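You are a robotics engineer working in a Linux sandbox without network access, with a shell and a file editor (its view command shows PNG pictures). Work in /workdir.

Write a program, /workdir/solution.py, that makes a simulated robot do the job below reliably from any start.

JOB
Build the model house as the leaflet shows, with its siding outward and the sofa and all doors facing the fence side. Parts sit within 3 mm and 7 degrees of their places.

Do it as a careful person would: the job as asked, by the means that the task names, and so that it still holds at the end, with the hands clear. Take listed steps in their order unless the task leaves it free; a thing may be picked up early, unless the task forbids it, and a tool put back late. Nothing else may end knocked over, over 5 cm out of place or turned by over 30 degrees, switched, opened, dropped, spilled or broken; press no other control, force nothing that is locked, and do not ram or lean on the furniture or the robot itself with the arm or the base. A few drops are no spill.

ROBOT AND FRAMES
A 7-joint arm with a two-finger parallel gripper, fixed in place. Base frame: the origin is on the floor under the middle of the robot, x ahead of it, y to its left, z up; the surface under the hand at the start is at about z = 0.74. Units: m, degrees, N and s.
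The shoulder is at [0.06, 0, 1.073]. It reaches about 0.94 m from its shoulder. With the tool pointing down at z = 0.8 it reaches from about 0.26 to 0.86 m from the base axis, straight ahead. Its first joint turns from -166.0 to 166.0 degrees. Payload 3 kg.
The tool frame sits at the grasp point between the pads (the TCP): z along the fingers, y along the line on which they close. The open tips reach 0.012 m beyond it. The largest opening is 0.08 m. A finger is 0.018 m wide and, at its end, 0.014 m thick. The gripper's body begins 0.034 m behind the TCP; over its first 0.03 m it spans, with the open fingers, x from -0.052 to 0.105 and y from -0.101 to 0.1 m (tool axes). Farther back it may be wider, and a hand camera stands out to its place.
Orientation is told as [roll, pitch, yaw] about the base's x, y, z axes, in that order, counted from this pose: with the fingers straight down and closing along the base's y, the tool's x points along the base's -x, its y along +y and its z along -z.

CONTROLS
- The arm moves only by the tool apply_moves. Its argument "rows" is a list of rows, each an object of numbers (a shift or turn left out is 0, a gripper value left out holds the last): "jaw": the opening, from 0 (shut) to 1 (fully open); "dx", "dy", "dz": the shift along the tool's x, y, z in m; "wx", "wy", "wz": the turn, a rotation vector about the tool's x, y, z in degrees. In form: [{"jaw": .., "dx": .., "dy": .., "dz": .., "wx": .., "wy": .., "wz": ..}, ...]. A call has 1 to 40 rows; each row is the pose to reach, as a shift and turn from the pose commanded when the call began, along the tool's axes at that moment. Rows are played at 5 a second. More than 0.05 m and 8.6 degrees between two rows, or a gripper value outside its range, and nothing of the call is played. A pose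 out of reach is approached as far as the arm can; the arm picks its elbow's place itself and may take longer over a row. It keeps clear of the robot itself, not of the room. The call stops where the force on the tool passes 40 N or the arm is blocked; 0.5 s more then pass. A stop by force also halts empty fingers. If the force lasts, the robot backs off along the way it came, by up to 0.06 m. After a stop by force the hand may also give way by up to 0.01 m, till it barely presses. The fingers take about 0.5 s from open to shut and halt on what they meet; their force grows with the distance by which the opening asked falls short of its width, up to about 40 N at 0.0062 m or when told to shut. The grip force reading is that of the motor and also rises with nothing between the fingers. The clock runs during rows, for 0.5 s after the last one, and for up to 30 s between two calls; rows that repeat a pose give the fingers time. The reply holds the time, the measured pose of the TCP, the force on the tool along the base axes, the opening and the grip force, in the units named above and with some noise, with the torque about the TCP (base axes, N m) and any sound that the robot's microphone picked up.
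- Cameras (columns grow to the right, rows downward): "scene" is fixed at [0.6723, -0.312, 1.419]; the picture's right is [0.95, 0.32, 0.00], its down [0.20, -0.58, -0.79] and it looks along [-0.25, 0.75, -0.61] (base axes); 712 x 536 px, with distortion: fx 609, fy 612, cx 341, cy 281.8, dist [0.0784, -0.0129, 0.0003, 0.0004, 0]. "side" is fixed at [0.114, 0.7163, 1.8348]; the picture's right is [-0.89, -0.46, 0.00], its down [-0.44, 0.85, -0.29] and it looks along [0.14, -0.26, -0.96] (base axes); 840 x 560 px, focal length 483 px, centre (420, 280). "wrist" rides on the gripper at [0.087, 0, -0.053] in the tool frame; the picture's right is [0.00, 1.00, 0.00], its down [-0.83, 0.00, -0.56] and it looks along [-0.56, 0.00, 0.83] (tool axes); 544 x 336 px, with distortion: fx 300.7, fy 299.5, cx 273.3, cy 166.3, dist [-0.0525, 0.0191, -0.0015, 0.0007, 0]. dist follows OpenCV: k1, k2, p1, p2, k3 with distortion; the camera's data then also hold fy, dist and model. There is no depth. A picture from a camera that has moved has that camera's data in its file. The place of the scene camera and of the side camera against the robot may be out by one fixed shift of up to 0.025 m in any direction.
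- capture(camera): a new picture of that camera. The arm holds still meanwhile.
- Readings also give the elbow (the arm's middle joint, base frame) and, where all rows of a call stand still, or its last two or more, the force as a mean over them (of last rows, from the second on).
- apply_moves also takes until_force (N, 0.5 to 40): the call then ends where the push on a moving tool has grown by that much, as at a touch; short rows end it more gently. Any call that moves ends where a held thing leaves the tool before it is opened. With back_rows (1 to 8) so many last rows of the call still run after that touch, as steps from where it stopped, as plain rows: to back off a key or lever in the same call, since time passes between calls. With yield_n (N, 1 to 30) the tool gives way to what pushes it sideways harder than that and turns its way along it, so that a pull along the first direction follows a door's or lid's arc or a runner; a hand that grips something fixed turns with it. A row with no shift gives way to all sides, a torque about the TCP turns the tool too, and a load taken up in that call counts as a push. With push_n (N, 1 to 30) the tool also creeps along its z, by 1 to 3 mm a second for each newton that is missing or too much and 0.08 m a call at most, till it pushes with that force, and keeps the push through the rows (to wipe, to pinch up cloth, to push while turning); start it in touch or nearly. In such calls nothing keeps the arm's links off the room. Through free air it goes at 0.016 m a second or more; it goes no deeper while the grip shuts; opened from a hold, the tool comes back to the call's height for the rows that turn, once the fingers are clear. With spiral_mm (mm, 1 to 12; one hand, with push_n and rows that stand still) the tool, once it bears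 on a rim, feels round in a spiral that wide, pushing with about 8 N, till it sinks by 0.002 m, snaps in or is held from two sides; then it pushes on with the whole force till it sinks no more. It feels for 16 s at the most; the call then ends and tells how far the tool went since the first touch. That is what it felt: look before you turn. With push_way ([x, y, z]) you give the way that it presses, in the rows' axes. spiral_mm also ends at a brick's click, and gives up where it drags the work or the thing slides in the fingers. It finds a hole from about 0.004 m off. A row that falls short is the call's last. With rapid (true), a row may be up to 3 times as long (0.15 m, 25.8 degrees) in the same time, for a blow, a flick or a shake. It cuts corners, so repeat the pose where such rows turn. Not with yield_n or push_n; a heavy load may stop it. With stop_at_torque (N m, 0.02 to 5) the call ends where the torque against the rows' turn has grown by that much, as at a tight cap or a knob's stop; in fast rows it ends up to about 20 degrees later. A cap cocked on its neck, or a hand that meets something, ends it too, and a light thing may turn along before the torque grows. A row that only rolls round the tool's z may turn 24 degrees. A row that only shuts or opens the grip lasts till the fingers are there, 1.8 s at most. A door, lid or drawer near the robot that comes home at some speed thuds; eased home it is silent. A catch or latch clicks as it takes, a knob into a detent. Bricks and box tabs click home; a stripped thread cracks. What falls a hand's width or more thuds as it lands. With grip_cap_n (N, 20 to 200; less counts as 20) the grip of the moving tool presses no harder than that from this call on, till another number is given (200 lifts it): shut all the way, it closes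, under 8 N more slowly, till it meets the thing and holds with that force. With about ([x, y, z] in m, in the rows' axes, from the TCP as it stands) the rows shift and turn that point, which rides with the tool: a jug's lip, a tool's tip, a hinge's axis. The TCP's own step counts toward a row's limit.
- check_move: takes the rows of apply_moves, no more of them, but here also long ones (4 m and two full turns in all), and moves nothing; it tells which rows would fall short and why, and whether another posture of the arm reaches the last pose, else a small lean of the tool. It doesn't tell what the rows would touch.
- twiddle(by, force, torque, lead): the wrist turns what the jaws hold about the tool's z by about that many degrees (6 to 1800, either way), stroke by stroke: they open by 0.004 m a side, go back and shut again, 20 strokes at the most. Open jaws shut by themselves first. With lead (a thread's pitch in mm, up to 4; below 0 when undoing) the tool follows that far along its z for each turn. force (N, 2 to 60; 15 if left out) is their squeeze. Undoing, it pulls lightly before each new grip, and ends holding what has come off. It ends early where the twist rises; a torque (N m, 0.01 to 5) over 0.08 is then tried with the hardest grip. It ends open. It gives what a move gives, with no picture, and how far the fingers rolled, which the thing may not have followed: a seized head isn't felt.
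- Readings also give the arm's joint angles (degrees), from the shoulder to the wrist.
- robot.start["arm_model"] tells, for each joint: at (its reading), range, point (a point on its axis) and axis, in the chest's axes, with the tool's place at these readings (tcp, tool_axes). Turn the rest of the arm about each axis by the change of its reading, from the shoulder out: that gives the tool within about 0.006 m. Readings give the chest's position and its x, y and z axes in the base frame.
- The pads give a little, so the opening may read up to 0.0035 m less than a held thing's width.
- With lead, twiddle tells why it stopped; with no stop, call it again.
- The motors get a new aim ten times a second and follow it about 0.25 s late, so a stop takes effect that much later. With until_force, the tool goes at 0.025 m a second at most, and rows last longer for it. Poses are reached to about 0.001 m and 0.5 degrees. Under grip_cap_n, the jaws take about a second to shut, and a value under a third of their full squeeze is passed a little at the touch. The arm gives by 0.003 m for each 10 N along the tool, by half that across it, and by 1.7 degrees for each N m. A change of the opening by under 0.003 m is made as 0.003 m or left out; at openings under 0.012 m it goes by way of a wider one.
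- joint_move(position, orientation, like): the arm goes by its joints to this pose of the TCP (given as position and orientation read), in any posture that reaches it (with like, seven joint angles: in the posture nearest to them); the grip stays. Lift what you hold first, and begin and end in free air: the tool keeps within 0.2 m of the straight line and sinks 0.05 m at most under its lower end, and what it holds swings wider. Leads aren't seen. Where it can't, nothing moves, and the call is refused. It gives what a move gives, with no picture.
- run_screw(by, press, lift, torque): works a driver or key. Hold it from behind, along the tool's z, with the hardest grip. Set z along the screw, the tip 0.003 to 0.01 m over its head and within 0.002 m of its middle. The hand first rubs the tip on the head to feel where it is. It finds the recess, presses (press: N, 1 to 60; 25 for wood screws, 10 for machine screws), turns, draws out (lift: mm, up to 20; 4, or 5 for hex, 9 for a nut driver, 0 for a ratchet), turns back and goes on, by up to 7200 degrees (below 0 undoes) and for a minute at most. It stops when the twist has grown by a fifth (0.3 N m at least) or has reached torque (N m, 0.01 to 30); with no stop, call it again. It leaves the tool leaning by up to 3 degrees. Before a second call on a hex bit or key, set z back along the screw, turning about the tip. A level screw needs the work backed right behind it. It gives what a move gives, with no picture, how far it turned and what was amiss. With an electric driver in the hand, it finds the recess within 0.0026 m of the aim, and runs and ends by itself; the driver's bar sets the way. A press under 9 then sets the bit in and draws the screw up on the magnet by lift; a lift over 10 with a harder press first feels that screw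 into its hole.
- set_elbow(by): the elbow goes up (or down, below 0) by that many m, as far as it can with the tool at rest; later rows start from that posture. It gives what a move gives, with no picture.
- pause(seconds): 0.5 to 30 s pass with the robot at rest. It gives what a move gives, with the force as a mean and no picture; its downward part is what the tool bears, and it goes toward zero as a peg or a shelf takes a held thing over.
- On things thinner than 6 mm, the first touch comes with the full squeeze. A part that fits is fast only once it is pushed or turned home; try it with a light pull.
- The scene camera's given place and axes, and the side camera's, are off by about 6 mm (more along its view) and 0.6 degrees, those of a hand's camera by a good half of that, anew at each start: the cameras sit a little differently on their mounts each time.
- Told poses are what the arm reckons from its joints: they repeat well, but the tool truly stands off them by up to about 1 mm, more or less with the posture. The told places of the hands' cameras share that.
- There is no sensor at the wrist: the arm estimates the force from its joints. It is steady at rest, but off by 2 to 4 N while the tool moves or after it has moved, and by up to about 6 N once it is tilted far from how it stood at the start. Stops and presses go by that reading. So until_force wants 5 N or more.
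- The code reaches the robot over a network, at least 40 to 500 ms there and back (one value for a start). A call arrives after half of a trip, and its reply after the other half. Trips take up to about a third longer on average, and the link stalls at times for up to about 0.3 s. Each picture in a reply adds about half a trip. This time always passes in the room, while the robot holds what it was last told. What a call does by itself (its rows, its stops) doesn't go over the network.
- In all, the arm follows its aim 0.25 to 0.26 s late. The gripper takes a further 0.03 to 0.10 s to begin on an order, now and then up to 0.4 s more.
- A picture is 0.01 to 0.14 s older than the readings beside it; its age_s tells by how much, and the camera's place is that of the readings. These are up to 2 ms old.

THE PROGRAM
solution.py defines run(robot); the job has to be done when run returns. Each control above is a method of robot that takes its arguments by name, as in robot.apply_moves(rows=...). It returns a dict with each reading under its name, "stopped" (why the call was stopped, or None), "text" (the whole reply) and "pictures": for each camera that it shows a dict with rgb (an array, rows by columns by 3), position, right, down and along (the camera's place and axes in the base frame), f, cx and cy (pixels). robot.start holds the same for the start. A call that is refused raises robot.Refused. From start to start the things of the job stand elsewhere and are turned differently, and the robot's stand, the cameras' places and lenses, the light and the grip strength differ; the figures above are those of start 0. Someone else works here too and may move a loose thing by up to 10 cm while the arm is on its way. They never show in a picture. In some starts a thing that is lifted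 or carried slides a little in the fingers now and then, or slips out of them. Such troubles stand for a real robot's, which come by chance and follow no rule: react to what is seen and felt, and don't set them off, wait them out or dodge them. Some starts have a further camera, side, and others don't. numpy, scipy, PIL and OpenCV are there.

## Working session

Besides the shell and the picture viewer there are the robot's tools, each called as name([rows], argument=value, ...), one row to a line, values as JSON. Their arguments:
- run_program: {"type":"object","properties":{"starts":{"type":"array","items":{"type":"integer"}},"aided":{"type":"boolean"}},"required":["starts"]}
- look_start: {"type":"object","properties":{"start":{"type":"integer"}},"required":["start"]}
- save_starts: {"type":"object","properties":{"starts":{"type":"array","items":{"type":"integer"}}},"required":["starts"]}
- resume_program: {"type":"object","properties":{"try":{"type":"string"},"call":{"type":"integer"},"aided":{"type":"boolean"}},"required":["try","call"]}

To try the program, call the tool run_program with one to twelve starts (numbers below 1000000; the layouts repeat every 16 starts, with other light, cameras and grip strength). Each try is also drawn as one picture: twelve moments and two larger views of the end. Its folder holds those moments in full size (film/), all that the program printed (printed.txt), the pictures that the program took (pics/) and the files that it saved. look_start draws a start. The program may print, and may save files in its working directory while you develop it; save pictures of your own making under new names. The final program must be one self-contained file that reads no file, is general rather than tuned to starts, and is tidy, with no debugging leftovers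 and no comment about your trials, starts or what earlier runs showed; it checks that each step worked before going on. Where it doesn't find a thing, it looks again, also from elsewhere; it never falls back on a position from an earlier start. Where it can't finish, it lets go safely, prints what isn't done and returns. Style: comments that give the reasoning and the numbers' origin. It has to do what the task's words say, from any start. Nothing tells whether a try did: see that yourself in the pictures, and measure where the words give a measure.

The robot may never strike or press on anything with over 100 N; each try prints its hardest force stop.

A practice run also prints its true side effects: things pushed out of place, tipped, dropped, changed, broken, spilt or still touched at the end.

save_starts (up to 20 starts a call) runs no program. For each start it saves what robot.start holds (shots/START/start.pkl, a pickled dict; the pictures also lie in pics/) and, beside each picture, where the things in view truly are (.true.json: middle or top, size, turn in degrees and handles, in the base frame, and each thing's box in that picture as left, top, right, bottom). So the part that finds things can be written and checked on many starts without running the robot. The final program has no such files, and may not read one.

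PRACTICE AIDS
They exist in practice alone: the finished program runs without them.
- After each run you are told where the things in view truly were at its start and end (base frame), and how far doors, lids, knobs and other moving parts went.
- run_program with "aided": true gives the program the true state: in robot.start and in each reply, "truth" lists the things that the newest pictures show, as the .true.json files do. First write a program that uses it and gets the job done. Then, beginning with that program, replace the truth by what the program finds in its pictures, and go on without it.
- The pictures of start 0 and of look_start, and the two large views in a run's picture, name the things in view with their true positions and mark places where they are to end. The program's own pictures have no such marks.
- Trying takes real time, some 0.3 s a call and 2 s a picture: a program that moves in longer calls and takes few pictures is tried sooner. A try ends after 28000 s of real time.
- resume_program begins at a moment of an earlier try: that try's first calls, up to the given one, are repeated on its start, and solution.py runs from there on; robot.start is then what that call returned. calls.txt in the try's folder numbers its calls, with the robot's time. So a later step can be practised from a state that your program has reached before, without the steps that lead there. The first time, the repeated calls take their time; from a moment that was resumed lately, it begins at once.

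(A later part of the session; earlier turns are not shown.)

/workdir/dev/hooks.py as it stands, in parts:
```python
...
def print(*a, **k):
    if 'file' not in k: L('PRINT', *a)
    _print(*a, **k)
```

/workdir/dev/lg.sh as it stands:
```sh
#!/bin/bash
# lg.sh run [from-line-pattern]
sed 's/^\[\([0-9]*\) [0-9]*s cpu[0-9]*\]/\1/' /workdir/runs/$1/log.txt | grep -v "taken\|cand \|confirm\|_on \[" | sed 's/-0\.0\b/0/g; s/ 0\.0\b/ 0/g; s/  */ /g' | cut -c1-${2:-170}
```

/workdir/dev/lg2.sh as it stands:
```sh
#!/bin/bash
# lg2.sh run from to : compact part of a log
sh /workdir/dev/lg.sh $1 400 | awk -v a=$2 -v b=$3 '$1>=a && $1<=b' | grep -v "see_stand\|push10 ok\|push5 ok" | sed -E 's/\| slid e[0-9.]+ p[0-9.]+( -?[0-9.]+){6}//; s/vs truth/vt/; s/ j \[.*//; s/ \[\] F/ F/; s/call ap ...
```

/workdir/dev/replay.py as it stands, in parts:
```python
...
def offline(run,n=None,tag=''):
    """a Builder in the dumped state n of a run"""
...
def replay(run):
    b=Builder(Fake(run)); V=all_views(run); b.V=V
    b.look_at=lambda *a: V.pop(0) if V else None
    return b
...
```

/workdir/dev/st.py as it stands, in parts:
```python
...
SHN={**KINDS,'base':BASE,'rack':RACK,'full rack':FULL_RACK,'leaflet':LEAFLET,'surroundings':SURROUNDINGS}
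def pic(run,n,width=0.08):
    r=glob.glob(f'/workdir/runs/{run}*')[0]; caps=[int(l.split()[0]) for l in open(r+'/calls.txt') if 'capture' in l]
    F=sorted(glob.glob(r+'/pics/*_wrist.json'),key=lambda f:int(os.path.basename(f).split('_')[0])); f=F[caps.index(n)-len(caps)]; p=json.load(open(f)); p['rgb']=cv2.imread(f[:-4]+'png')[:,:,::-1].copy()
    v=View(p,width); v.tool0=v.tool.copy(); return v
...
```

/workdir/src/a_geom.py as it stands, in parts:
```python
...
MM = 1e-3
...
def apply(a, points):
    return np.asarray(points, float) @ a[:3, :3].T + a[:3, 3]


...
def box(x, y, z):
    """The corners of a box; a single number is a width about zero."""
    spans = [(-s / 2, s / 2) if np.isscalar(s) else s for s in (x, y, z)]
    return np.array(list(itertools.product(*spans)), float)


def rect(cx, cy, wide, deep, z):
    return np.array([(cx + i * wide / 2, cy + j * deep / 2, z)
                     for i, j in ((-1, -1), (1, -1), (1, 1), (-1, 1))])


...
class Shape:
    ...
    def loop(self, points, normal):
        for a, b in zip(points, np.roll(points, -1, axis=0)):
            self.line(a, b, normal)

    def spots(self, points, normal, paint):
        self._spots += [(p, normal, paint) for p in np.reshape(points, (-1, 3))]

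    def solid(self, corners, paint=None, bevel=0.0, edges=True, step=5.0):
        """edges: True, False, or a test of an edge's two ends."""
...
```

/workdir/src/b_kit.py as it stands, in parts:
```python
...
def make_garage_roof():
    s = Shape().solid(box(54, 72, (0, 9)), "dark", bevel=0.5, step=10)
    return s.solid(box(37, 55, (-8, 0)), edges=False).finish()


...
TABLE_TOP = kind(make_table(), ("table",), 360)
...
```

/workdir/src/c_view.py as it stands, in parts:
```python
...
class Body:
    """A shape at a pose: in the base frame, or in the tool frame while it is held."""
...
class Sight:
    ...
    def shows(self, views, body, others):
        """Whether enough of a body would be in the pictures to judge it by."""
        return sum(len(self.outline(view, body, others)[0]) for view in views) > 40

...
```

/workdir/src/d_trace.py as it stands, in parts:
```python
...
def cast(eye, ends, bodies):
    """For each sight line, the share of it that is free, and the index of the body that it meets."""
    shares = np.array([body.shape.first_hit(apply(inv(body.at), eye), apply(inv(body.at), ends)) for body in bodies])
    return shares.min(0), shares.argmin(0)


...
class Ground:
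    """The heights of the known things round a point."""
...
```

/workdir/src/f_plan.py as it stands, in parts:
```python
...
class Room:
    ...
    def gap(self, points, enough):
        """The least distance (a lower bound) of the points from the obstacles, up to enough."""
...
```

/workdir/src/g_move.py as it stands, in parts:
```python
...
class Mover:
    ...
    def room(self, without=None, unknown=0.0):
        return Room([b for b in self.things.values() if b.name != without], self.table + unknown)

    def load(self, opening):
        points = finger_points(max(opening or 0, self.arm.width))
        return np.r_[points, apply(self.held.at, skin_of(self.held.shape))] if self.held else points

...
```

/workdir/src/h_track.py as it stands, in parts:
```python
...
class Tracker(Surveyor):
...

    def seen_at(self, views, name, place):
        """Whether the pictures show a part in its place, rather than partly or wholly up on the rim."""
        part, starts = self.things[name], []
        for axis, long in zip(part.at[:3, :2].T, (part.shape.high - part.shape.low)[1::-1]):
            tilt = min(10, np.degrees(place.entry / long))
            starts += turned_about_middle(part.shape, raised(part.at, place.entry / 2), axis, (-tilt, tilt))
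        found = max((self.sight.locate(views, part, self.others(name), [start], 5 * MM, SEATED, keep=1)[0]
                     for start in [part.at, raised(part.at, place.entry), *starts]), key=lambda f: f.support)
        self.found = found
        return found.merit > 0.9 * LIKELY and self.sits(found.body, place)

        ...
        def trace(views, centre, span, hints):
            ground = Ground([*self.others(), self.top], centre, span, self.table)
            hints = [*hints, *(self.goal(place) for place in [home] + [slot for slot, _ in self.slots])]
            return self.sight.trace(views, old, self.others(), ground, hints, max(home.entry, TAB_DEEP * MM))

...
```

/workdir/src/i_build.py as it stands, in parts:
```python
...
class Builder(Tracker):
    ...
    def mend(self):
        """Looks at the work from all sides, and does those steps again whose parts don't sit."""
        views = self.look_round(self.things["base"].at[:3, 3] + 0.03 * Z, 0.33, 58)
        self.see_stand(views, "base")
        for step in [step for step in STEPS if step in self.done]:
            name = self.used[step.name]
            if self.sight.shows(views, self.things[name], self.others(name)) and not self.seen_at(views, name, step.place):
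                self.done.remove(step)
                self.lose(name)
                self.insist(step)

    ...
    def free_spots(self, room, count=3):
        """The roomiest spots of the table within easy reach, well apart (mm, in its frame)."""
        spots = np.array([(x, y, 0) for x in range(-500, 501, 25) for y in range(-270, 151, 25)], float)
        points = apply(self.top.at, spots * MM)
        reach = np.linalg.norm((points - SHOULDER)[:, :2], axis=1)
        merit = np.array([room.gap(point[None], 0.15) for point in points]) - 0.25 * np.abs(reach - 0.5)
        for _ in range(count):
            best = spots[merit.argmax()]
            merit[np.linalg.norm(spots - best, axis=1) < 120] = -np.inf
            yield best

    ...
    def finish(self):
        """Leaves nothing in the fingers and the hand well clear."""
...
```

```bash
cd /workdir && sh dev/lg2.sh 019_start11 1 3000 | grep -v set_elbow | awk '/TAKE garage c/{f=1} f' | head -40
```

```text
637 TAKE garage c1.0 w66 a256 at [0 0 39] lean -0 j7 -111 up [0 0 1]
642 see_part e0.82 p0.78 -0.1 0.1 0.1 0.1 0 0 vt [-0.5 0.6 -0.7] yaw -0.2 tilt 0
648 TEST DROP garage share 0.05 [0.402 -0.228 0.851]
648 PRINT garage: it slipped out of the fingers
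657 trace garage ['3.27 e0.87 p0.70', '3.27 e0.87 p0.70', '3.26 e0.87 p0.69', '2.21 e0.67 p0.41'] [0.391 -0.246 0.761] up [-0 -0 1] vt [-0.3 -0.6 -1.2] yaw -0.4 tilt
666 trace garage ['5.43 e0.83 p0.75', '5.42 e0.82 p0.75', '4.99 e0.82 p0.64', '4.05 e0.41 p0.52'] [0.391 -0.246 0.761] up [0 0 1] vt [-0.5 -0.3 -0.7] yaw -0.2 tilt 0
666 TAKE garage c1.0 w66 a256 at [0 0 39] lean -0 j7 -109 up [0 0 1]
670 see_part e0.83 p0.79 0 0.1 0.1 0.1 0 -0.1 vt [-0.5 -0.4 -0.6] yaw -0.3 tilt 0
677 see_held e0.82 p0.70 -0.7 -0.2 -0.1 -0.3 -0.4 0.1  vt [-0.6 0.3 -1.1] yaw 0.5 tilt 0
679 push5 STOP at-end [0.3 -0.1 9.8] F [-1.1 3.1 1 ]
680 see_held e0.81 p0.58 -0.1 0 -0.1 0 -0.4 0.1  vt [-0.5 0.1 -1 ] yaw 0 tilt 0
682 push5 STOP at-end [0.4 0.1 9.9] F [-2.8 2.8 0.9]
683 see_held e0.84 p0.59 0 0 -0.2 0 -0.4 -0.1  vt [-0.4 -0.1 -1 ] yaw -0.4 tilt 1
685 push5 STOP at-end [0.3 0.2 10.2] F [-2 1.1 2.4]
686 see_held e0.83 p0.59 0 0 -0.1 0 -0.2 -0.1  vt [-0.3 -0.7 -0.9] yaw -0.3 tilt 1
688 push5 STOP at-end [0.4 -0.1 10.4] F [-0.2 -0.8 3 ]
689 see_held e0.85 p0.61 0 0 -0.1 0 -0.2 -0.1  vt [-0.1 -0.8 -0.8] yaw -0.3 tilt 1
691 push5 STOP at-end [0.3 0.6 10.6] F [-1.4 -0.2 3.4]
692 see_held e0.84 p0.61 0 0 0 0 -0.1 -0.1  vt [-0.3 -0.2 -0.6] yaw 0.4 tilt 2
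692 PRINT garage: it doesn't go in
692 TO None [450 -270] up [0 0 1] lean -0
694 see_held e0.85 p0.80 0 0 0.4 0 1.3 0.1  vt [-0.6 -0.6 -1.3] yaw 0.2 tilt 2
697 push5 STOP at-end [0.2 0.4 2.9] F [-1.3 0.6 2.2]
702 PLACED garage e0.81 p0.76 0 0.4 -0.1 -0.2 -0.2 0.1 vt [-0.3 0 -0.9] yaw -0.1 tilt 0
702 TAKE garage c0.8 w66 a256 at [0 0 39] lean -0 j7 1 up [0 0 1]
706 see_part e0.81 p0.76 0 0.5 -0.1 -0.1 -0.1 0.1 vt [-0.4 0 -0.6] yaw -0.2 tilt 0
713 see_held e0.83 p0.69 0.1 -0.2 -0.3 -0.2 -0.2 0.1  vt [-0.5 -0.2 0.6] yaw 0.5 tilt 0
715 push5 STOP at-end [0.4 0.4 8.8] F [-2.2 0.4 1.3]
716 see_held e0.83 p0.62 -0.1 0 -0.3 0 -0.8 0  vt [-0.5 -0 -1.1] yaw 0.5 tilt 0
718 push5 STOP at-end [1 0.3 10 ] F [-2.3 1.1 2.4]
719 see_held e0.85 p0.59 0 0 -0.1 0 -0.3 -0.1  vt [-0.7 0.1 -0.7] yaw 0.6 tilt 1
721 push5 STOP at-end [0.7 0.2 10.2] F [-0.5 0.8 2.4]
722 see_held e0.85 p0.61 0 0 0 0 -0.2 -0.1  vt [-0 -0.5 -0.6] yaw -0.4 tilt 1
724 push5 STOP at-end [0.8 0 10.3] F [-2.6 0.8 1.7]
725 see_held e0.85 p0.63 0 0 0 0 -0.2 0  vt [-0.1 -0.8 -0.6] yaw -0.3 tilt 1
727 push5 STOP at-end [0.7 -0.4 10.4] F [-3.3 0.5 0.8]
728 see_held e0.83 p0.67 0 0 0 0 0 0  vt [-0.1 -1.2 -0.5] yaw -0.3 tilt 2
728 PRINT garage: it doesn't go in
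728 TO None [450 -270] up [0 0 1] lean -0
730 see_held e0.81 p0.82 -0.1 0 0.4 0 1.3 0  vt [-1.1 0.1 -1 ] yaw 0.5 tilt 2
```

```bash
cd /workdir && ls runs/019_start8/st | grep gaveup; ls runs/019_start11/st | grep gaveup; cat dev/st.py | head -60; cat /tmp/p2.py; sh dev/lg2.sh 019_start8 1 3000 200 | grep "trace garage roof" | cut -c1-200;  sh dev/lg2.sh 019_start11 1 3000 200 | grep "trace heater\|trace chimney"
```

```text
1286_gaveup.pkl
1522_gaveup.pkl
1802_gaveup.pkl
1561_gaveup.pkl
1589_gaveup.pkl
176_gaveup.pkl
1824_gaveup.pkl
908_gaveup.pkl
"""dev: load a dumped state. st(run,n) -> (S, view, things, held, d)"""
exec(open('/workdir/dev/data.py').read())
import json
SHN={**KINDS,'base':BASE,'rack':RACK,'full rack':FULL_RACK,'leaflet':LEAFLET,'surroundings':SURROUNDINGS}
def pic(run,n,width=0.08):
    r=glob.glob(f'/workdir/runs/{run}*')[0]; caps=[int(l.split()[0]) for l in open(r+'/calls.txt') if 'capture' in l]
    F=sorted(glob.glob(r+'/pics/*_wrist.json'),key=lambda f:int(os.path.basename(f).split('_')[0])); f=F[caps.index(n)-len(caps)]; p=json.load(open(f)); p['rgb']=cv2.imread(f[:-4]+'png')[:,:,::-1].copy()
    v=View(p,width); v.tool0=v.tool.copy(); return v
def st(run,n,tag=''):
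    f=sorted(glob.glob(f'/workdir/runs/{run}*/st/{n:03d}_*{tag}*.pkl'))[-1]; d=pickle.load(open(f,'rb')); S=Tracer(); S.mount=d['mount']; S.table_tint=d['white']
    dec=lambda x: x and Body(x[0],SHN[x[1]],x[2],x[3])
    return S,pic(run,d['pic'],d['width']),{x[0]:dec(x) for x in d['things']},dec(d['held']),d
exec(open('/workdir/dev/replay.py').read())
import cProfile,pstats
run='017_start1'
n=find_state(run,'do_right_fence')
b=offline(run,n,'do_right'); fake_slots(b)
step=[s for s in STEPS if s.name=='right fence'][0]
print(len(grasps_of(FENCE)[0]))
def f():
    for nm in ('fence 1','fence 2'):
        t0=time.time(); r=b.route(b.things[nm],step.place); print(nm,leg_text(b,r),time.time()-t0)
cProfile.run('f()','/tmp/prof'); pstats.Stats('/tmp/prof').sort_stats('cumtime').print_stats(18)
1305 trace garage roof ['0.69 e0.46 p0.19', '0.66 e0.42 p0.17', '0.64 e0.49 p0.22', '0.59 e0.48 p0.10'] [0.354 0.66 0.778] up [-0.13 0.99 0.08] vt [-33 223 9.6] yaw -3.2 tilt 180
1314 trace garage roof ['0.66 e0.42 p0.13', '0.66 e0.37 p0.26', '0.55 e0.41 p0.09', '0.50 e0.43 p0.08'] [0.353 0.654 0.783] up [-1 0.03 0.03] vt [-34.4 216.9 14.8] yaw -43.0 tilt 180
1339 trace garage roof ['0.88 e0.35 p0.48', '0.65 e0.35 p0.20', '0.63 e0.35 p0.19', '0.49 e0.33 p0.17'] [0.357 0.617 0.79 ] up [-0.29 0.89 0.34] vt [-29.5 180.1 22.3] yaw -5.1 tilt 180
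1348 trace garage roof ['0.66 e0.48 p0.14', '0.54 e0.41 p0.11', '0.54 e0.41 p0.09', '0.52 e0.45 p0.24'] [0.365 0.658 0.781] up [0.98 0.07 0.19] vt [-21.4 220.1 13.6] yaw 69.5 tilt 180
1372 trace garage roof ['0.72 e0.37 p0.33', '0.69 e0.37 p0.25', '0.68 e0.43 p0.18', '0.67 e0.43 p0.19'] [0.354 0.645 0.781] up [0.05 -1 -0.03] vt [-32.8 207.4 13.1] yaw 2.1 tilt 180
1381 trace garage roof ['0.95 e0.33 p0.47', '0.88 e0.37 p0.48', '0.84 e0.38 p0.40', '0.83 e0.37 p0.41'] [0.344 0.651 0.782] up [-0.99 0.06 -0.12] vt [-43.1 214.2 14.5] yaw 63.0 tilt 180
1390 trace garage roof ['0.77 e0.43 p0.29', '0.76 e0.46 p0.24', '0.74 e0.46 p0.24', '0.69 e0.34 p0.31'] [0.367 0.646 0.773] up [1 0.01 0.1 ] vt [-20.5 208.3 5.1] yaw 80.1 tilt 180
1399 trace garage roof ['0.68 e0.37 p0.28', '0.67 e0.38 p0.16', '0.55 e0.36 p0.16', '0.39 e0.40 p0.16'] [0.351 0.656 0.781] up [-1 -0.03 0.03] vt [-35.8 219.1 13.3] yaw 44.5 tilt 180
1426 trace garage roof ['0.71 e0.43 p0.28', '0.71 e0.42 p0.32', '0.70 e0.40 p0.23', '0.66 e0.44 p0.11'] [0.352 0.656 0.775] up [-0.05 -1 0.04] vt [-35 218.7 6.7] yaw 1.1 tilt 180
1435 trace garage roof ['0.91 e0.32 p0.68', '0.85 e0.30 p0.70', '0.63 e0.31 p0.63', '0.58 e0.22 p0.56'] [0.34 0.643 0.767] up [-0.9 0.02 0.44] vt [-46.9 206.2 -1 ] yaw -89.5 tilt 180
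1461 trace garage roof ['0.75 e0.36 p0.28', '0.73 e0.48 p0.25', '0.63 e0.44 p0.22', '0.54 e0.38 p0.12'] [0.362 0.644 0.779] up [-0.01 -1 0 ] vt [-25.1 206.9 10.7] yaw 1.7 tilt 180
1470 trace garage roof ['0.78 e0.39 p0.31', '0.69 e0.37 p0.29', '0.67 e0.35 p0.30', '0.60 e0.36 p0.16'] [0.355 0.654 0.783] up [-0.02 -1 0.09] vt [-32.5 216.9 15 ] yaw 1.5 tilt 180
1479 trace garage roof ['0.73 e0.42 p0.30', '0.69 e0.32 p0.34', '0.61 e0.42 p0.15', '0.60 e0.40 p0.14'] [0.353 0.651 0.781] up [1 -0.03 0.08] vt [-33.7 213.4 13.5] yaw -68.0 tilt 180
1488 trace garage roof ['0.85 e0.38 p0.31', '0.63 e0.39 p0.29', '0.62 e0.41 p0.15', '0.39 e0.40 p0.25'] [0.363 0.649 0.774] up [-0.98 0 0.21] vt [-24 212 6.4] yaw -86.1 tilt 180
1513 trace garage roof ['0.99 e0.37 p0.54', '0.92 e0.35 p0.53', '0.86 e0.28 p0.57', '0.85 e0.30 p0.49'] [0.346 0.632 0.783] up [0.09 0.93 0.35] vt [-40.7 194.7 15.4] yaw 2.9 tilt 180
1522 trace garage roof ['1.20 e0.39 p0.70', '1.19 e0.38 p0.70', '0.95 e0.33 p0.54', '0.85 e0.36 p0.58'] [0.342 0.642 0.771] up [-0.93 0.09 0.35] vt [-45.2 205.1 3.5] yaw -73.8 tilt 180
167 trace heater ['2.38 e0.90 p0.61', '2.38 e0.89 p0.61', '2.04 e0.78 p0.62'] [0.595 0.1 0.764] up [0.99 -0.13 -0 ] vt [-0.6 -0.6 -0.2] yaw 0 tilt 90
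176 trace heater ['3.16 e0.85 p0.44', '3.15 e0.85 p0.44', '2.55 e0.77 p0.49'] [0.595 0.1 0.763] up [-0.06 -1 0.01] vt [-0.6 -0.4 -0.9] yaw 0 tilt 90
1818 trace chimney ['3.40 e0.69 p0.70', '3.40 e0.69 p0.70', '3.08 e0.60 p0.74'] [0.698 0.086 0.747] up [-1 -0 0.06] vt [-0.5 -0.7 -1.4] yaw -6.0 tilt 88
1824 trace chimney ['2.97 e0.76 p0.65', '2.91 e0.76 p0.65', '2.24 e0.59 p0.62'] [0.698 0.086 0.747] up [-1 -0 0.06] vt [-0.6 -0.7 -1.1] yaw -2.7 tilt 88
```

```bash
cd /workdir && cat dev/data.py | head -30; cat /tmp/t.py; cat > /tmp/v.py <<'EOF'
exec(open('/workdir/dev/replay.py').read())
run='019_start8'
b=offline(run,1305,'trace'); d=b.d
print([t for t in d['truth'] if 'roof' in t['name']])
ims=[cv2.resize(pic(run,n).rgb[:,:,::-1],None,fx=1,fy=1) for n,o in d['views']]
cv2.imwrite('/tmp/a.png',np.vstack([np.hstack(ims[:2]),np.hstack(ims[2:4])]))
EOF
python /tmp/v.py
```

```text
"""dev: survey data with true poses"""
exec(open('/workdir/dev/geo.py').read())
for _m in ('d_find','d_trace','e_arm','f_plan'): exec(compile(open(f'/workdir/src/{_m}.py').read(),_m,'exec'),globals())
sys.path.insert(0,'/workdir'); import lay,time
np.set_printoptions(suppress=True,linewidth=170,precision=3)
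TK={'garden base':'base','fence panel':'fence','model sofa':'sofa','model water heater':'heater','model garage':'garage','model pool':'pool','model doghouse':'doghouse'}
SH={**KINDS,'base':BASE,'rack':RACK}
def true_bodies(s):
    cwd=os.getcwd(); os.chdir('/workdir'); T=lay.truth(s%16); os.chdir(cwd); out=[]
    for k,t in enumerate(T):
        n=TK.get(t['name'],t['name']); sh=SH[n]; z=t['foot_top_z'][0]-sh.low[2]
        out.append(Body(n+str(k),sh,flat(*t['centre'][:2],z,t['yaw']))); out[-1].kind=n
    e=[b for b in out if b.kind=='end wall']; r=Body('rack',SH['rack'],flat(*(e[0].at[:3,3]+e[1].at[:3,3])/2,yaw_of(e[0].at))); r.kind='rack'
    return out+[r]
def survey(s,run='008'):
    V=[]
    for p,w,at,j in pickle.load(open(f'/workdir/runs/{run}_start{s}/views.pkl','rb')):
        v=View(p,w); v.tool0=v.tool.copy(); V.append(v)
    return V
def calibrated(s):
    m,white,L=pickle.load(open('/workdir/dev/cal008.pkl','rb'))[s]; S=Finder(); S.mount=m; B=[]
    for n,k,at in L: k=TK.get(k,k); B.append(Body(n,SH[k],at)); B[-1].kind=k
    return survey(s),S,B,white
LEAF={0:(-52,161,5),1:(2,169,2),2:(-7,207,6),3:(58,206,-2),4:(34,161,1),5:(22,167,1),6:(-38,148,2),7:(48,186,7),8:(39,147,1),9:(45,151,-3),10:(-42,212,-12),11:(33,168,-10)}
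exec(open('/workdir/dev/replay.py').read())
ims=[]
for run,ns in (('017_start9',(88,90,92)),('017_start2',(203,205,207)),('017_start7',(175,177,179))):
    b=offline(run,find_state(run,'_drop.'[:-1]+'.'[:0]),'drop'); old=b.held.moved(b.arm.at@b.held.at,False); b.held=None
    V=[st(run,n,'dropview')[1] for n in ns]; others=b.others()+[b.top]
    t0=time.time(); g=Ground(others,apply(old.at,old.shape.middle),0.2,b.table); t1=time.time()
    f=b.sight.trace(V,old,others,g,np.array([old.at]),0.008); print(run,old.name,'%.1f %.1f'%(t1-t0,time.time()-t1),np.array(b.sight.log).tolist())
    print('   e%.2f p%.2f'%(f.edges,f.paint),apply(f.body.at,old.shape.middle),f.body.at[2,:3],yaw_of(f.body.at))
[{'name': 'house roof', 'centre': [0.431, 0.219, 0.768], 'size': [0.15, 0.112, 0.056], 'yaw': -45.0, 'tilt': 0, 'foot_top_z': [0.74, 0.796]}, {'name': 'garage roof', 'centre': [0.388, 0.438, 0.768], 'size': [0.054, 0.072, 0.017], 'yaw': -46.0, 'tilt': 180, 'foot_top_z': [0.76, 0.777]}][ WARN:0@0.789] global loadsave.cpp:1063 imwrite_ Unsupported depth image for selected encoder is fallbacked to CV_8U.
```

View /tmp/a.png

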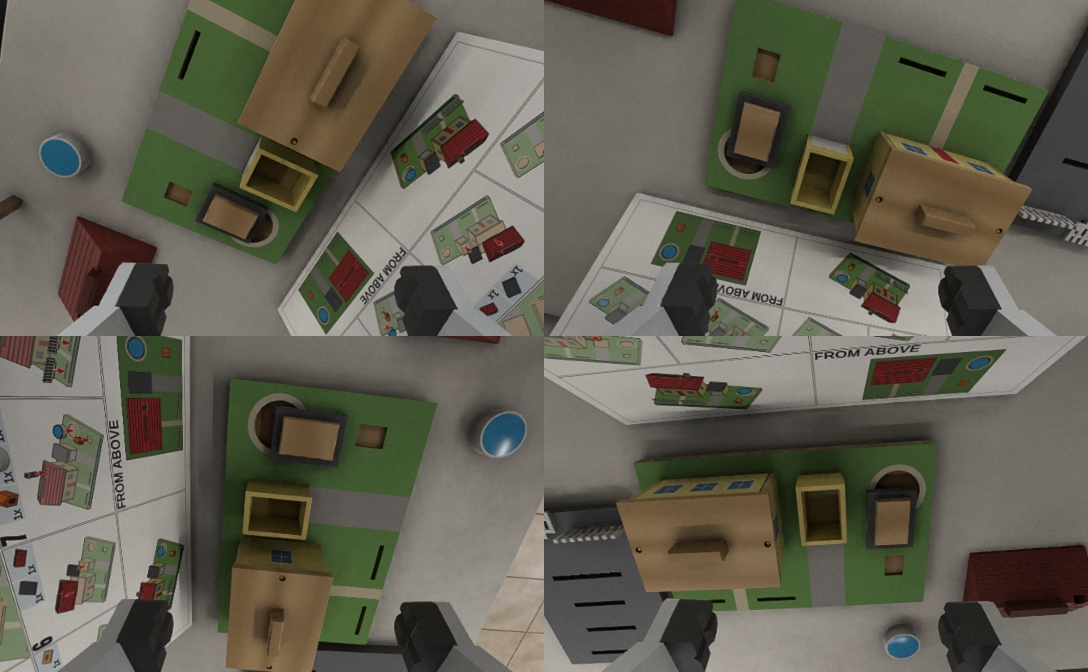

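```bash
cd /workdir && ls runs/005_start10/*.pkl | xargs -n1 basename | tr '\n' ' '; sed -n 1,58p src/c_view.py
```

```text
001_rack.pkl 002_rack.pkl 003_rack.pkl 004_rack.pkl 005_rack.pkl 006_rack.pkl 007_rack.pkl 008_rack.pkl 009_attic.pkl 010_attic.pkl 011_attic.pkl 012_attic.pkl 013_base.pkl 014_base.pkl 015_base.pkl 016_base.pkl 017_base.pkl 018_base.pkl 019_base.pkl 020_base.pkl 021_held.pkl 022_under.pkl 023_under.pkl 024_held.pkl 025_under.pkl 026_under.pkl 027_held.pkl 028_under.pkl 029_under.pkl # ---------------------------------------------------------------- pictures

# The hand camera's told place in the tool frame (columns: right, down, along).
# Its true place differs at each start and is measured, see Sight.mount.
TOLD_MOUNT = pose((0.0868, 0, -0.0531)) @ turn(Y, -34.19) @ turn(Z, 90)
MOUNT_LEEWAY = (3, 3, 3, 0.4, 0.4, 0.4)   # mm and degrees, as the robot's data sheet says
FULL_OPENING = 0.08
FINGER_ROW = 245   # the fingers never reach above this row of the picture


# Each paint against the bare table: log(red / green), log(blue / green) and log(brightness),
# then the spread of the three over lit and shaded faces.
PAINTS = {
    "green": (-0.33, -0.49, -0.45, 0.09, 0.10, 0.45), "wood": (0.19, -0.33, -0.45, 0.05, 0.07, 0.55),
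    "yellow": (0.07, -0.50, -0.30, 0.045, 0.11, 0.70), "blue": (-0.33, 0.46, -0.90, 0.17, 0.14, 0.55),
    "brick": (0.20, -0.16, -0.80, 0.06, 0.06, 0.40), "dark": (0.00, 0.04, -0.98, 0.07, 0.07, 0.28),
    "slate": (-0.03, 0.06, -0.60, 0.04, 0.04, 0.28), "hole": (0.20, -0.10, -1.80, 0.20, 0.20, 0.45),
    "orange": (0.59, -0.70, -0.60, 0.13, 0.20, 0.45), "red": (0.63, -0.06, -1.05, 0.16, 0.09, 0.55),
    "door": (1.15, -0.02, -0.80, 0.28, 0.14, 0.60), "glass": (-0.24, 0.21, -0.55, 0.10, 0.09, 0.60),
    "water": (-0.80, 0.30, -0.35, 0.28, 0.10, 0.45), "steel": (-0.02, 0.035, -0.42, 0.028, 0.028, 0.28),
    "white": (0.00, 0.02, -0.10, 0.04, 0.04, 0.45), "grey": (-0.01, 0.015, -0.25, 0.05, 0.06, 0.45),
    "paper": (0.00, 0.02, 0.40, 0.05, 0.05, 0.30), "table": (0.00, 0.00, -0.10, 0.04, 0.04, 0.45),
}


class Body:
    """A shape at a pose: in the base frame, or in the tool frame while it is held."""

    def __init__(self, name, shape, at, held=False):
        self.name, self.shape, self.at, self.held = name, shape, at, held

    def moved(self, at, held=None):
        return Body(self.name, self.shape, at, self.held if held is None else held)


FINGER, OTHER_FINGER = make_finger(1), make_finger(-1)


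def fingers(opening):
    return [Body("fingers", FINGER, shift(y=opening / 2), held=True),
            Body("fingers", OTHER_FINGER, shift(y=-opening / 2), held=True)]


class View:
    """One picture, with the pose of the tool and the jaws' opening when it was taken."""

    def __init__(self, picture, opening=0.08):
        self.rgb = picture["rgb"].astype(np.float32)
        self.smooth = cv2.GaussianBlur(self.rgb, (0, 0), 0.6)
        self.focal = np.array([picture["f"], picture.get("fy", picture["f"])])
        self.centre = np.array([picture["cx"], picture["cy"]])
        self.dist = np.array(picture.get("dist", np.zeros(5)), float)
        axes = np.c_[picture["right"], picture["down"], picture["along"]]
        self.told = pose(picture["position"], Rotation.from_matrix(axes).as_matrix())
        self.tool = self.told @ inv(TOLD_MOUNT)
        self.opening = opening
        self.size = np.array(self.rgb.shape[1::-1])
        red, green, blue = cv2.split(np.log(self.smooth + 6))
```

```bash
cd /workdir && cat > /tmp/v.py <<'EOF'
import pickle,cv2,numpy as np
ims=[]
for n in ('022_under','023_under','025_under','026_under','028_under','029_under'):
    p=pickle.load(open(f'/workdir/runs/005_start10/{n}.pkl','rb'))
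    while not (isinstance(p,dict) and 'rgb' in p): p=p[0] if isinstance(p,(tuple,list)) else list(p.values())[0]
    im=p['rgb'][:,:,::-1]; print(im.shape); ims.append(cv2.resize(im,(400,int(400*im.shape[0]/im.shape[1]))))
h=min(i.shape[0] for i in ims); ims=[i[:h] for i in ims]
cv2.imwrite('/tmp/a.png',np.vstack([np.hstack(ims[:3]),np.hstack(ims[3:])]))
EOF
python /tmp/v.py
```

```text
Traceback (most recent call last):
  File "/tmp/v.py", line 5, in <module>
    while not (isinstance(p,dict) and 'rgb' in p): p=p[0] if isinstance(p,(tuple,list)) else list(p.values())[0]
                                                                                                  ^^^^^^^^
AttributeError: 'NoneType' object has no attribute 'values'
```

```bash
cd /workdir && cat > /tmp/v.py <<'EOF'
import pickle,cv2,numpy as np
def find(p):
    if isinstance(p,dict) and 'rgb' in p: return [p]
    if isinstance(p,dict): p=list(p.values())
    return sum([find(q) for q in p],[]) if isinstance(p,(list,tuple)) else []
ims=[]
for n in ('022_under','023_under','025_under','026_under','028_under','029_under'):
    p=find(pickle.load(open(f'/workdir/runs/005_start10/{n}.pkl','rb'))); print(n,[q['rgb'].shape for q in p])
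    if p: im=p[0]['rgb'][:,:,::-1]; ims.append(cv2.resize(im,(400,280)))
while len(ims)<6: ims.append(ims[0]*0)
cv2.imwrite('/tmp/a.png',np.vstack([np.hstack(ims[:3]),np.hstack(ims[3:])]))
EOF
python /tmp/v.py
```

```text
022_under [(536, 712, 3)]
023_under [(536, 712, 3)]
025_under [(536, 712, 3)]
026_under [(536, 712, 3)]
028_under [(536, 712, 3)]
029_under [(536, 712, 3)]
```

View /tmp/a.png

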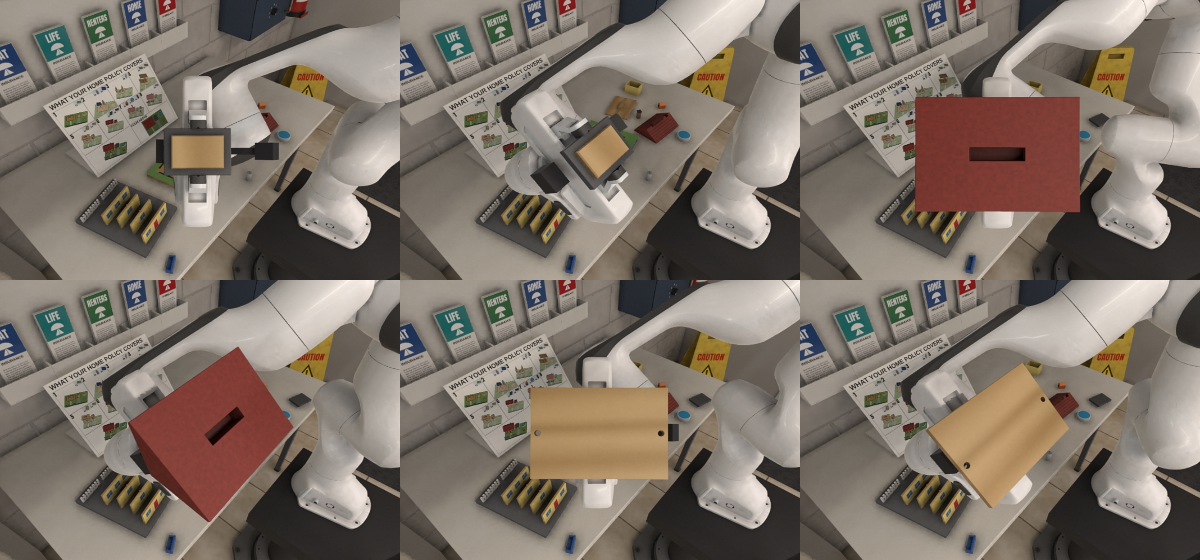

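```bash
cd /workdir && cp -r src bak/src_019 && cat > /tmp/e.py <<'EOF'
from dev.ed import *
sub('src/b_kit.py','''    return s.solid(box(37, 55, (-8, 0)), edges=False).finish()''','''    s.loop(rect(0, 0, 37, 55, -8), -Z)
    s.spots([(x, y, -8) for x in range(-14, 15, 7) for y in range(-24, 25, 8)], -Z, "wood")
    return s.solid(box(37, 55, (-8, 0)), edges=False).finish()''')
sub('src/i_build.py','''            name = self.used[step.name]
            if self.sight.shows(views, self.things[name], self.others(name)) and not self.seen_at(views, name, step.place):
''','''            name = self.used[step.name]
            if self.open_to(views, name) and not self.seen_at(views, name, step.place):
''')
sub('src/h_track.py','''    def seen_at(self, views, name, place):''','''    def open_to(self, views, name):
        """Whether a built part can be judged. One under a floor or a roof is hidden, and also held down."""
        part, others = self.things[name], self.others(name)
        top = apply(part.at, [part.shape.high * Z])
        return cast(top[0] + Z, top, others)[0][0] == 1 and self.sight.shows(views, part, others)

    def seen_at(self, views, name, place):''')
sub('src/i_build.py','''        merit = np.array([room.gap(point[None], 0.15) for point in points]) - 0.25 * np.abs(reach - 0.5)
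''','''        # A round part may roll, so the table's edge counts like an obstacle.
        inside = np.minimum((TABLE_TOP.high - np.abs(spots * MM))[:, :2].min(1), 0.15)
        merit = np.array([room.gap(point[None], most) for point, most in zip(points, inside)])
        merit -= 0.25 * np.abs(reach - 0.5)
''')
EOF
PYTHONPATH=. python /tmp/e.py && cat > /tmp/t2.py <<'EOF'
exec(open('/workdir/dev/replay.py').read())
def retrace(run,n):
    b=offline(run,n,'trace'); d=b.d; V=[pic(run,k,o) for k,o in d['views']]; old=Body(d['old'][0],SHN[d['old'][1]],d['old'][2])
    g=Ground([*b.others(),b.top],np.r_[d['corner']+d['span'],0],d['span'],b.table); t=time.time()
    f=b.sight.trace(V,old,b.others(),g,d['hints'],d['entry']); print(run,n,old.name,b.sight.log,apply(f.body.at,old.shape.middle),f.body.at[2,:3],'%.1fs'%(time.time()-t)); return b,f
if __name__=='__main__':
    for a in sys.argv[1:]: r,n=a.split(':'); retrace(r,int(n))
EOF
cp /tmp/t2.py dev/retrace.py; python dev/retrace.py 019_start8:1305 019_start8:1339; python dev/build.py
```

```text
019_start8 1305 garage roof ['2.14 e0.79 p0.78', '2.14 e0.79 p0.78', '0.33 e0.38 p0.60', '0.29 e0.79 p0.01'] [0.387 0.436 0.767] [-0.018 -0.056 -0.998] 9.4s
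019_start8 1339 garage roof ['2.13 e0.73 p0.80', '2.13 e0.73 p0.80', '0.14 e0.80 p0.02', '-1.27 e0.45 p0.12'] [0.387 0.437 0.766] [-0.06   0.103 -0.993] 27.2s
```

run_program(starts=[12,13,14,15,17,18,20,23,24,25,26,27], aided=true)

```text
start 12: the simulator could not run this start; take another

start 13: the simulator could not run this start; take another

start 14: the program ran to its end; ended at 1447 s after 590 calls; force stops 0; side effects: none; picture: runs/020_start14/film.png
truly, at the start (base frame, m): garden base middle [0.522, 0.267, 0.75], turned -89.0 degrees; end wall middle [0.468, 0.633, 0.789], turned -108.0 degrees; end wall middle [0.511, 0.619, 0.789], turned -108.0 degrees; window wall middle [0.554, 0.605, 0.785], turned -108.0 degrees; door wall middle [0.425, 0.646, 0.785], turned -108.0 degrees; fence panel middle [0.632, 0.628, 0.768], turned -108.0 degrees; fence panel middle [0.605, 0.542, 0.768], turned -108.0 degrees; model sofa middle [0.358, 0.424, 0.753], turned 64.0 degrees; model water heater middle [0.352, 0.255, 0.763], turned -70.0 degrees; attic floor middle [0.55, 0.005, 0.753], turned -90.0 degrees; house roof middle [0.423, -0.007, 0.768], turned -89.0 degrees; chimney middle [0.284, 0.442, 0.761], turned 169.0 degrees; model garage middle [0.636, -0.194, 0.762], turned 58.0 degrees; garage roof middle [0.388, -0.175, 0.748], turned -107.0 degrees; model pool middle [0.268, 0.233, 0.75], turned -22.0 degrees; model doghouse middle [0.73, -0.062, 0.755], turned -73.0 degrees
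truly, at the end (base frame, m): garden base middle [0.522, 0.267, 0.75], turned -89.0 degrees; end wall middle [0.553, 0.406, 0.791], turned -179.0 degrees; end wall middle [0.557, 0.28, 0.791], turned 1.0 degrees; window wall middle [0.6, 0.344, 0.787], turned 91.0 degrees; door wall middle [0.51, 0.343, 0.787], turned -89.0 degrees; fence panel middle [0.43, 0.658, 0.768], turned -108.0 degrees; fence panel middle [0.433, 0.293, 0.77], turned -89.0 degrees; model sofa middle [0.562, 0.361, 0.768], turned -89.0 degrees; model water heater middle [0.569, 0.309, 0.776], turned -82.0 degrees; attic floor middle [0.556, 0.343, 0.835], turned -89.0 degrees; house roof middle [0.556, 0.343, 0.858], turned -89.0 degrees; chimney middle [0.557, 0.291, 0.877], turned 91.0 degrees; garage roof middle [0.568, 0.229, 0.8], turned -88.0 degrees; model pool middle [0.576, 0.145, 0.765], turned -129.0 degrees; model doghouse middle [0.48, 0.142, 0.77], turned -89.0 degrees; wall holder middle [0.524, 0.615, 0.749], turned -108.0 degrees
left fence: it doesn't go in
left fence: it doesn't go in
left fence: it doesn't go in
left fence: it doesn't go in
left fence: it doesn't go in
left fence: it doesn't go in
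left fence: it doesn't go in
left fence: it doesn't go in
Stopped: the left fence couldn't be built in. Not done: left fence

start 15: the simulator could not run this start; take another

start 17: the program ran to its end; ended at 979 s after 365 calls; force stops 0; side effects: none; picture: runs/020_start17/film.png
truly, at the start (base frame, m): garden base middle [0.348, 0.436, 0.75], turned -47.0 degrees; end wall middle [0.064, 0.606, 0.789], turned -29.0 degrees; end wall middle [0.086, 0.646, 0.789], turned -29.0 degrees; window wall middle [0.108, 0.685, 0.785], turned -29.0 degrees; door wall middle [0.042, 0.567, 0.785], turned -29.0 degrees; fence panel middle [0.102, 0.766, 0.768], turned -29.0 degrees; fence panel middle [0.18, 0.723, 0.768], turned -29.0 degrees; model sofa middle [0.354, 0.107, 0.753], turned 75.0 degrees; model water heater middle [0.245, 0.318, 0.763], turned 59.0 degrees; attic floor middle [0.794, 0.217, 0.753], turned 44.0 degrees; house roof middle [0.449, 0.157, 0.768], turned -41.0 degrees; chimney middle [0.286, 0.256, 0.761], turned 37.0 degrees; model garage middle [0.437, 0.014, 0.762], turned -149.0 degrees; garage roof middle [0.581, 0.025, 0.748], turned 154.0 degrees; model pool middle [0.194, 0.25, 0.75], turned -113.0 degrees; model doghouse middle [0.652, 0.277, 0.755], turned 163.0 degrees
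truly, at the end (base frame, m): garden base middle [0.348, 0.436, 0.75], turned -47.0 degrees; end wall middle [0.279, 0.561, 0.791], turned -137.0 degrees; end wall middle [0.365, 0.469, 0.791], turned 43.0 degrees; window wall middle [0.355, 0.546, 0.787], turned 133.0 degrees; door wall middle [0.289, 0.484, 0.787], turned -47.0 degrees; fence panel middle [0.2, 0.465, 0.77], turned 133.0 degrees; fence panel middle [0.264, 0.396, 0.77], turned -47.0 degrees; model sofa middle [0.315, 0.533, 0.768], turned -47.0 degrees; model water heater middle [0.355, 0.499, 0.776], turned 64.0 degrees; attic floor middle [0.322, 0.515, 0.835], turned 133.0 degrees; house roof middle [0.322, 0.514, 0.858], turned -46.0 degrees; chimney middle [0.357, 0.477, 0.877], turned 43.0 degrees; model garage middle [0.408, 0.439, 0.777], turned -46.0 degrees; garage roof middle [0.408, 0.439, 0.8], turned -47.0 degrees; model pool middle [0.471, 0.381, 0.765], turned -172.0 degrees; model doghouse middle [0.401, 0.315, 0.77], turned -47.0 degrees

start 18: the simulator could not run this start; take another

start 20: the simulator could not run this start; take another

start 23: the simulator could not run this start; take another

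start 24: the simulator could not run this start; take another

start 25: the program ran to its end; ended at 1626 s after 614 calls; force stops 0; side effects: none; picture: runs/020_start25/film.png
truly, at the start (base frame, m): garden base middle [0.5, 0.178, 0.75], turned 94.0 degrees; end wall middle [0.481, 0.501, 0.789], turned -82.0 degrees; end wall middle [0.526, 0.508, 0.789], turned -82.0 degrees; window wall middle [0.57, 0.515, 0.785], turned -82.0 degrees; door wall middle [0.437, 0.495, 0.785], turned -82.0 degrees; fence panel middle [0.631, 0.569, 0.768], turned -82.0 degrees; fence panel middle [0.644, 0.48, 0.768], turned -82.0 degrees; model sofa middle [0.274, 0.476, 0.753], turned 40.0 degrees; model water heater middle [0.297, 0.004, 0.763], turned 137.0 degrees; attic floor middle [0.558, -0.084, 0.753], turned -91.0 degrees; house roof middle [0.412, -0.089, 0.768], turned -85.0 degrees; chimney middle [0.308, -0.1, 0.761], turned 132.0 degrees; model garage middle [0.539, -0.308, 0.762], turned 116.0 degrees; garage roof middle [0.387, -0.264, 0.748], turned -63.0 degrees; model pool middle [0.309, 0.15, 0.75], turned -14.0 degrees; model doghouse middle [0.602, -0.188, 0.755], turned -113.0 degrees
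truly, at the end (base frame, m): garden base middle [0.5, 0.178, 0.75], turned 94.0 degrees; end wall middle [0.474, 0.038, 0.791], turned 4.0 degrees; end wall middle [0.465, 0.164, 0.791], turned -176.0 degrees; window wall middle [0.425, 0.097, 0.787], turned -86.0 degrees; door wall middle [0.515, 0.104, 0.787], turned 94.0 degrees; fence panel middle [0.631, 0.569, 0.768], turned -82.0 degrees; fence panel middle [0.59, 0.156, 0.77], turned 94.0 degrees; model sofa middle [0.464, 0.082, 0.768], turned 94.0 degrees; model water heater middle [0.454, 0.134, 0.776], turned -178.0 degrees; attic floor middle [0.469, 0.101, 0.835], turned -86.0 degrees; house roof middle [0.469, 0.1, 0.858], turned 94.0 degrees; chimney middle [0.465, 0.152, 0.877], turned -175.0 degrees; model garage middle [0.453, 0.215, 0.777], turned 94.0 degrees; garage roof middle [0.453, 0.216, 0.8], turned -86.0 degrees; model pool middle [0.439, 0.298, 0.765], turned 40.0 degrees; model doghouse middle [0.536, 0.305, 0.77], turned 94.0 degrees
sofa: it isn't where it was
window wall: it doesn't seem to sit right
right fence: it doesn't go in
right fence: it doesn't go in
right fence: it doesn't go in
right fence: it doesn't go in
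right fence: it doesn't go in
right fence: it doesn't go in
right fence: it doesn't go in
left fence: there is no way to take it to its place
left fence: there is no way to take it to its place
left fence: there is no way to take it to its place
left fence: there is no way to take it to its place
left fence: there is no way to take it to its place
left fence: there is no way to take it to its place
left fence: there is no way to take it to its place
left fence: there is no way to take it to its place
Stopped: the left fence couldn't be built in. Not done: left fence

start 26: the simulator could not run this start; take another

start 27: the program did not end by itself; ended at 97 s after 40 calls; force stops 0; side effects: none; picture: runs/020_start27/film.png
truly, at the start (base frame, m): garden base middle [0.559, 0.143, 0.75], turned -84.0 degrees; end wall middle [0.539, 0.456, 0.789], turned -75.0 degrees; end wall middle [0.583, 0.467, 0.789], turned -75.0 degrees; window wall middle [0.627, 0.479, 0.785], turned -75.0 degrees; door wall middle [0.496, 0.444, 0.785], turned -75.0 degrees; fence panel middle [0.681, 0.54, 0.768], turned -75.0 degrees; fence panel middle [0.704, 0.453, 0.768], turned -75.0 degrees; model sofa middle [0.39, 0.18, 0.753], turned -38.0 degrees; model water heater middle [0.384, 0.055, 0.763], turned 114.0 degrees; attic floor middle [0.714, -0.352, 0.753], turned 47.0 degrees; house roof middle [0.532, -0.172, 0.768], turned -100.0 degrees; chimney middle [0.736, -0.173, 0.761], turned -156.0 degrees; model garage middle [0.391, -0.247, 0.762], turned 74.0 degrees; garage roof middle [0.525, -0.361, 0.748], turned -94.0 degrees; model pool middle [0.416, -0.149, 0.75], turned 111.0 degrees; model doghouse middle [0.814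, -0.142, 0.755], turned -100.0 degrees
truly, at the end (base frame, m): garden base middle [0.559, 0.143, 0.75], turned -84.0 degrees; end wall middle [0.539, 0.456, 0.789], turned -75.0 degrees; end wall middle [0.583, 0.467, 0.789], turned -75.0 degrees; window wall middle [0.627, 0.479, 0.785], turned -75.0 degrees; door wall middle [0.496, 0.444, 0.785], turned -75.0 degrees; fence panel middle [0.681, 0.54, 0.768], turned -75.0 degrees; fence panel middle [0.704, 0.453, 0.768], turned -75.0 degrees; model sofa middle [0.39, 0.18, 0.753], turned -38.0 degrees; model water heater middle [0.384, 0.055, 0.763], turned 114.0 degrees; attic floor middle [0.714, -0.352, 0.753], turned 47.0 degrees; house roof middle [0.532, -0.172, 0.768], turned -100.0 degrees; chimney middle [0.736, -0.173, 0.761], turned -156.0 degrees; model garage middle [0.391, -0.247, 0.762], turned 74.0 degrees; garage roof middle [0.525, -0.361, 0.748], turned -94.0 degrees; model pool middle [0.416, -0.149, 0.75], turned 111.0 degrees; model doghouse middle [0.814, -0.142, 0.755], turned -100.0 degrees
```

```bash
cd /workdir; ls runs | grep 020; for d in runs/020_*; do echo $d $(stat -c '%y' $d/solution.py | cut -c12-19) $(stat -c '%y' $d/log.txt | cut -c12-19) $(wc -l < $d/calls.txt); done; tail -3 runs/020_start27/log.txt | cut -c1-200; cat runs/020_start27/printed.txt; free -m; dmesg 2>/dev/null | tail -5; ps aux --sort=-rss | head -5 | cut -c1-150
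```

```text
020_start12
020_start13
020_start14
020_start15
020_start17
020_start18
020_start20
020_start23
020_start24
020_start25
020_start26
020_start27
runs/020_start12 18:08:46 18:34:12
runs/020_start13 18:08:48 18:32:10
runs/020_start14 18:08:49 19:09:03 590
runs/020_start15 18:09:04 18:34:56
runs/020_start17 18:09:03 18:53:33 365
runs/020_start18 18:09:01 18:34:52
runs/020_start20 18:08:48 18:34:00
runs/020_start23 18:09:05 18:41:43
runs/020_start24 18:08:32 18:41:42
runs/020_start25 18:08:31 19:13:55 614
runs/020_start26 18:08:32 18:41:42
runs/020_start27 18:08:32 18:12:03 40
[34 86s cpu35]   call set_elbow {'by': 0.2} stopped: None [] F [2.4, 0.6, 0.3] w 0.08 j [-18.0, -10.8, 15.3, 164.3, 31.0, 32.9, -129.9] 
[37 92s cpu35]   call set_elbow {'by': 0.2} stopped: None [] F [4.0, 0.1, 1.2] w 0.08 j [-25.7, -9.6, 64.7, 163.1, 14.5, 20.9, 63.8] 
[39 96s cpu35]   see_part e0.77 p0.67 -0.1 -0.4 -0.1 0.0 0.0 0.6 vs truth [-0.2  0.2 -0.4] yaw 0.1 tilt 0
               total        used        free      shared  buff/cache   available
Mem:            3984         306        3723          13         157        3677
Swap:              0           0           0
USER       PID %CPU %MEM    VSZ   RSS TTY      STAT START   TIME COMMAND
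root         1  0.4  0.3  66612 14216 ?        S<Ll 10:41   2:21 /process_api --firecracker-init --addr 0.0.0.0:2024 --max-ws-buffer-size 32768 --bloc
agent    24631  0.0  0.1   7112  4224 ?        R    19:17   0:00 ps aux --sort=-rss
agent    24633  0.0  0.0   7696  3456 ?        S    19:17   0:00 cut -c1-150bash: runs/020_start12/calls.txt: No such file or directory
bash: runs/020_start13/calls.txt: No such file or directory
bash: runs/020_start15/calls.txt: No such file or directory
bash: runs/020_start18/calls.txt: No such file or directory
bash: runs/020_start20/calls.txt: No such file or directory
bash: runs/020_start23/calls.txt: No such file or directory
bash: runs/020_start24/calls.txt: No such file or directory
bash: runs/020_start26/calls.txt: No such file or directory
```

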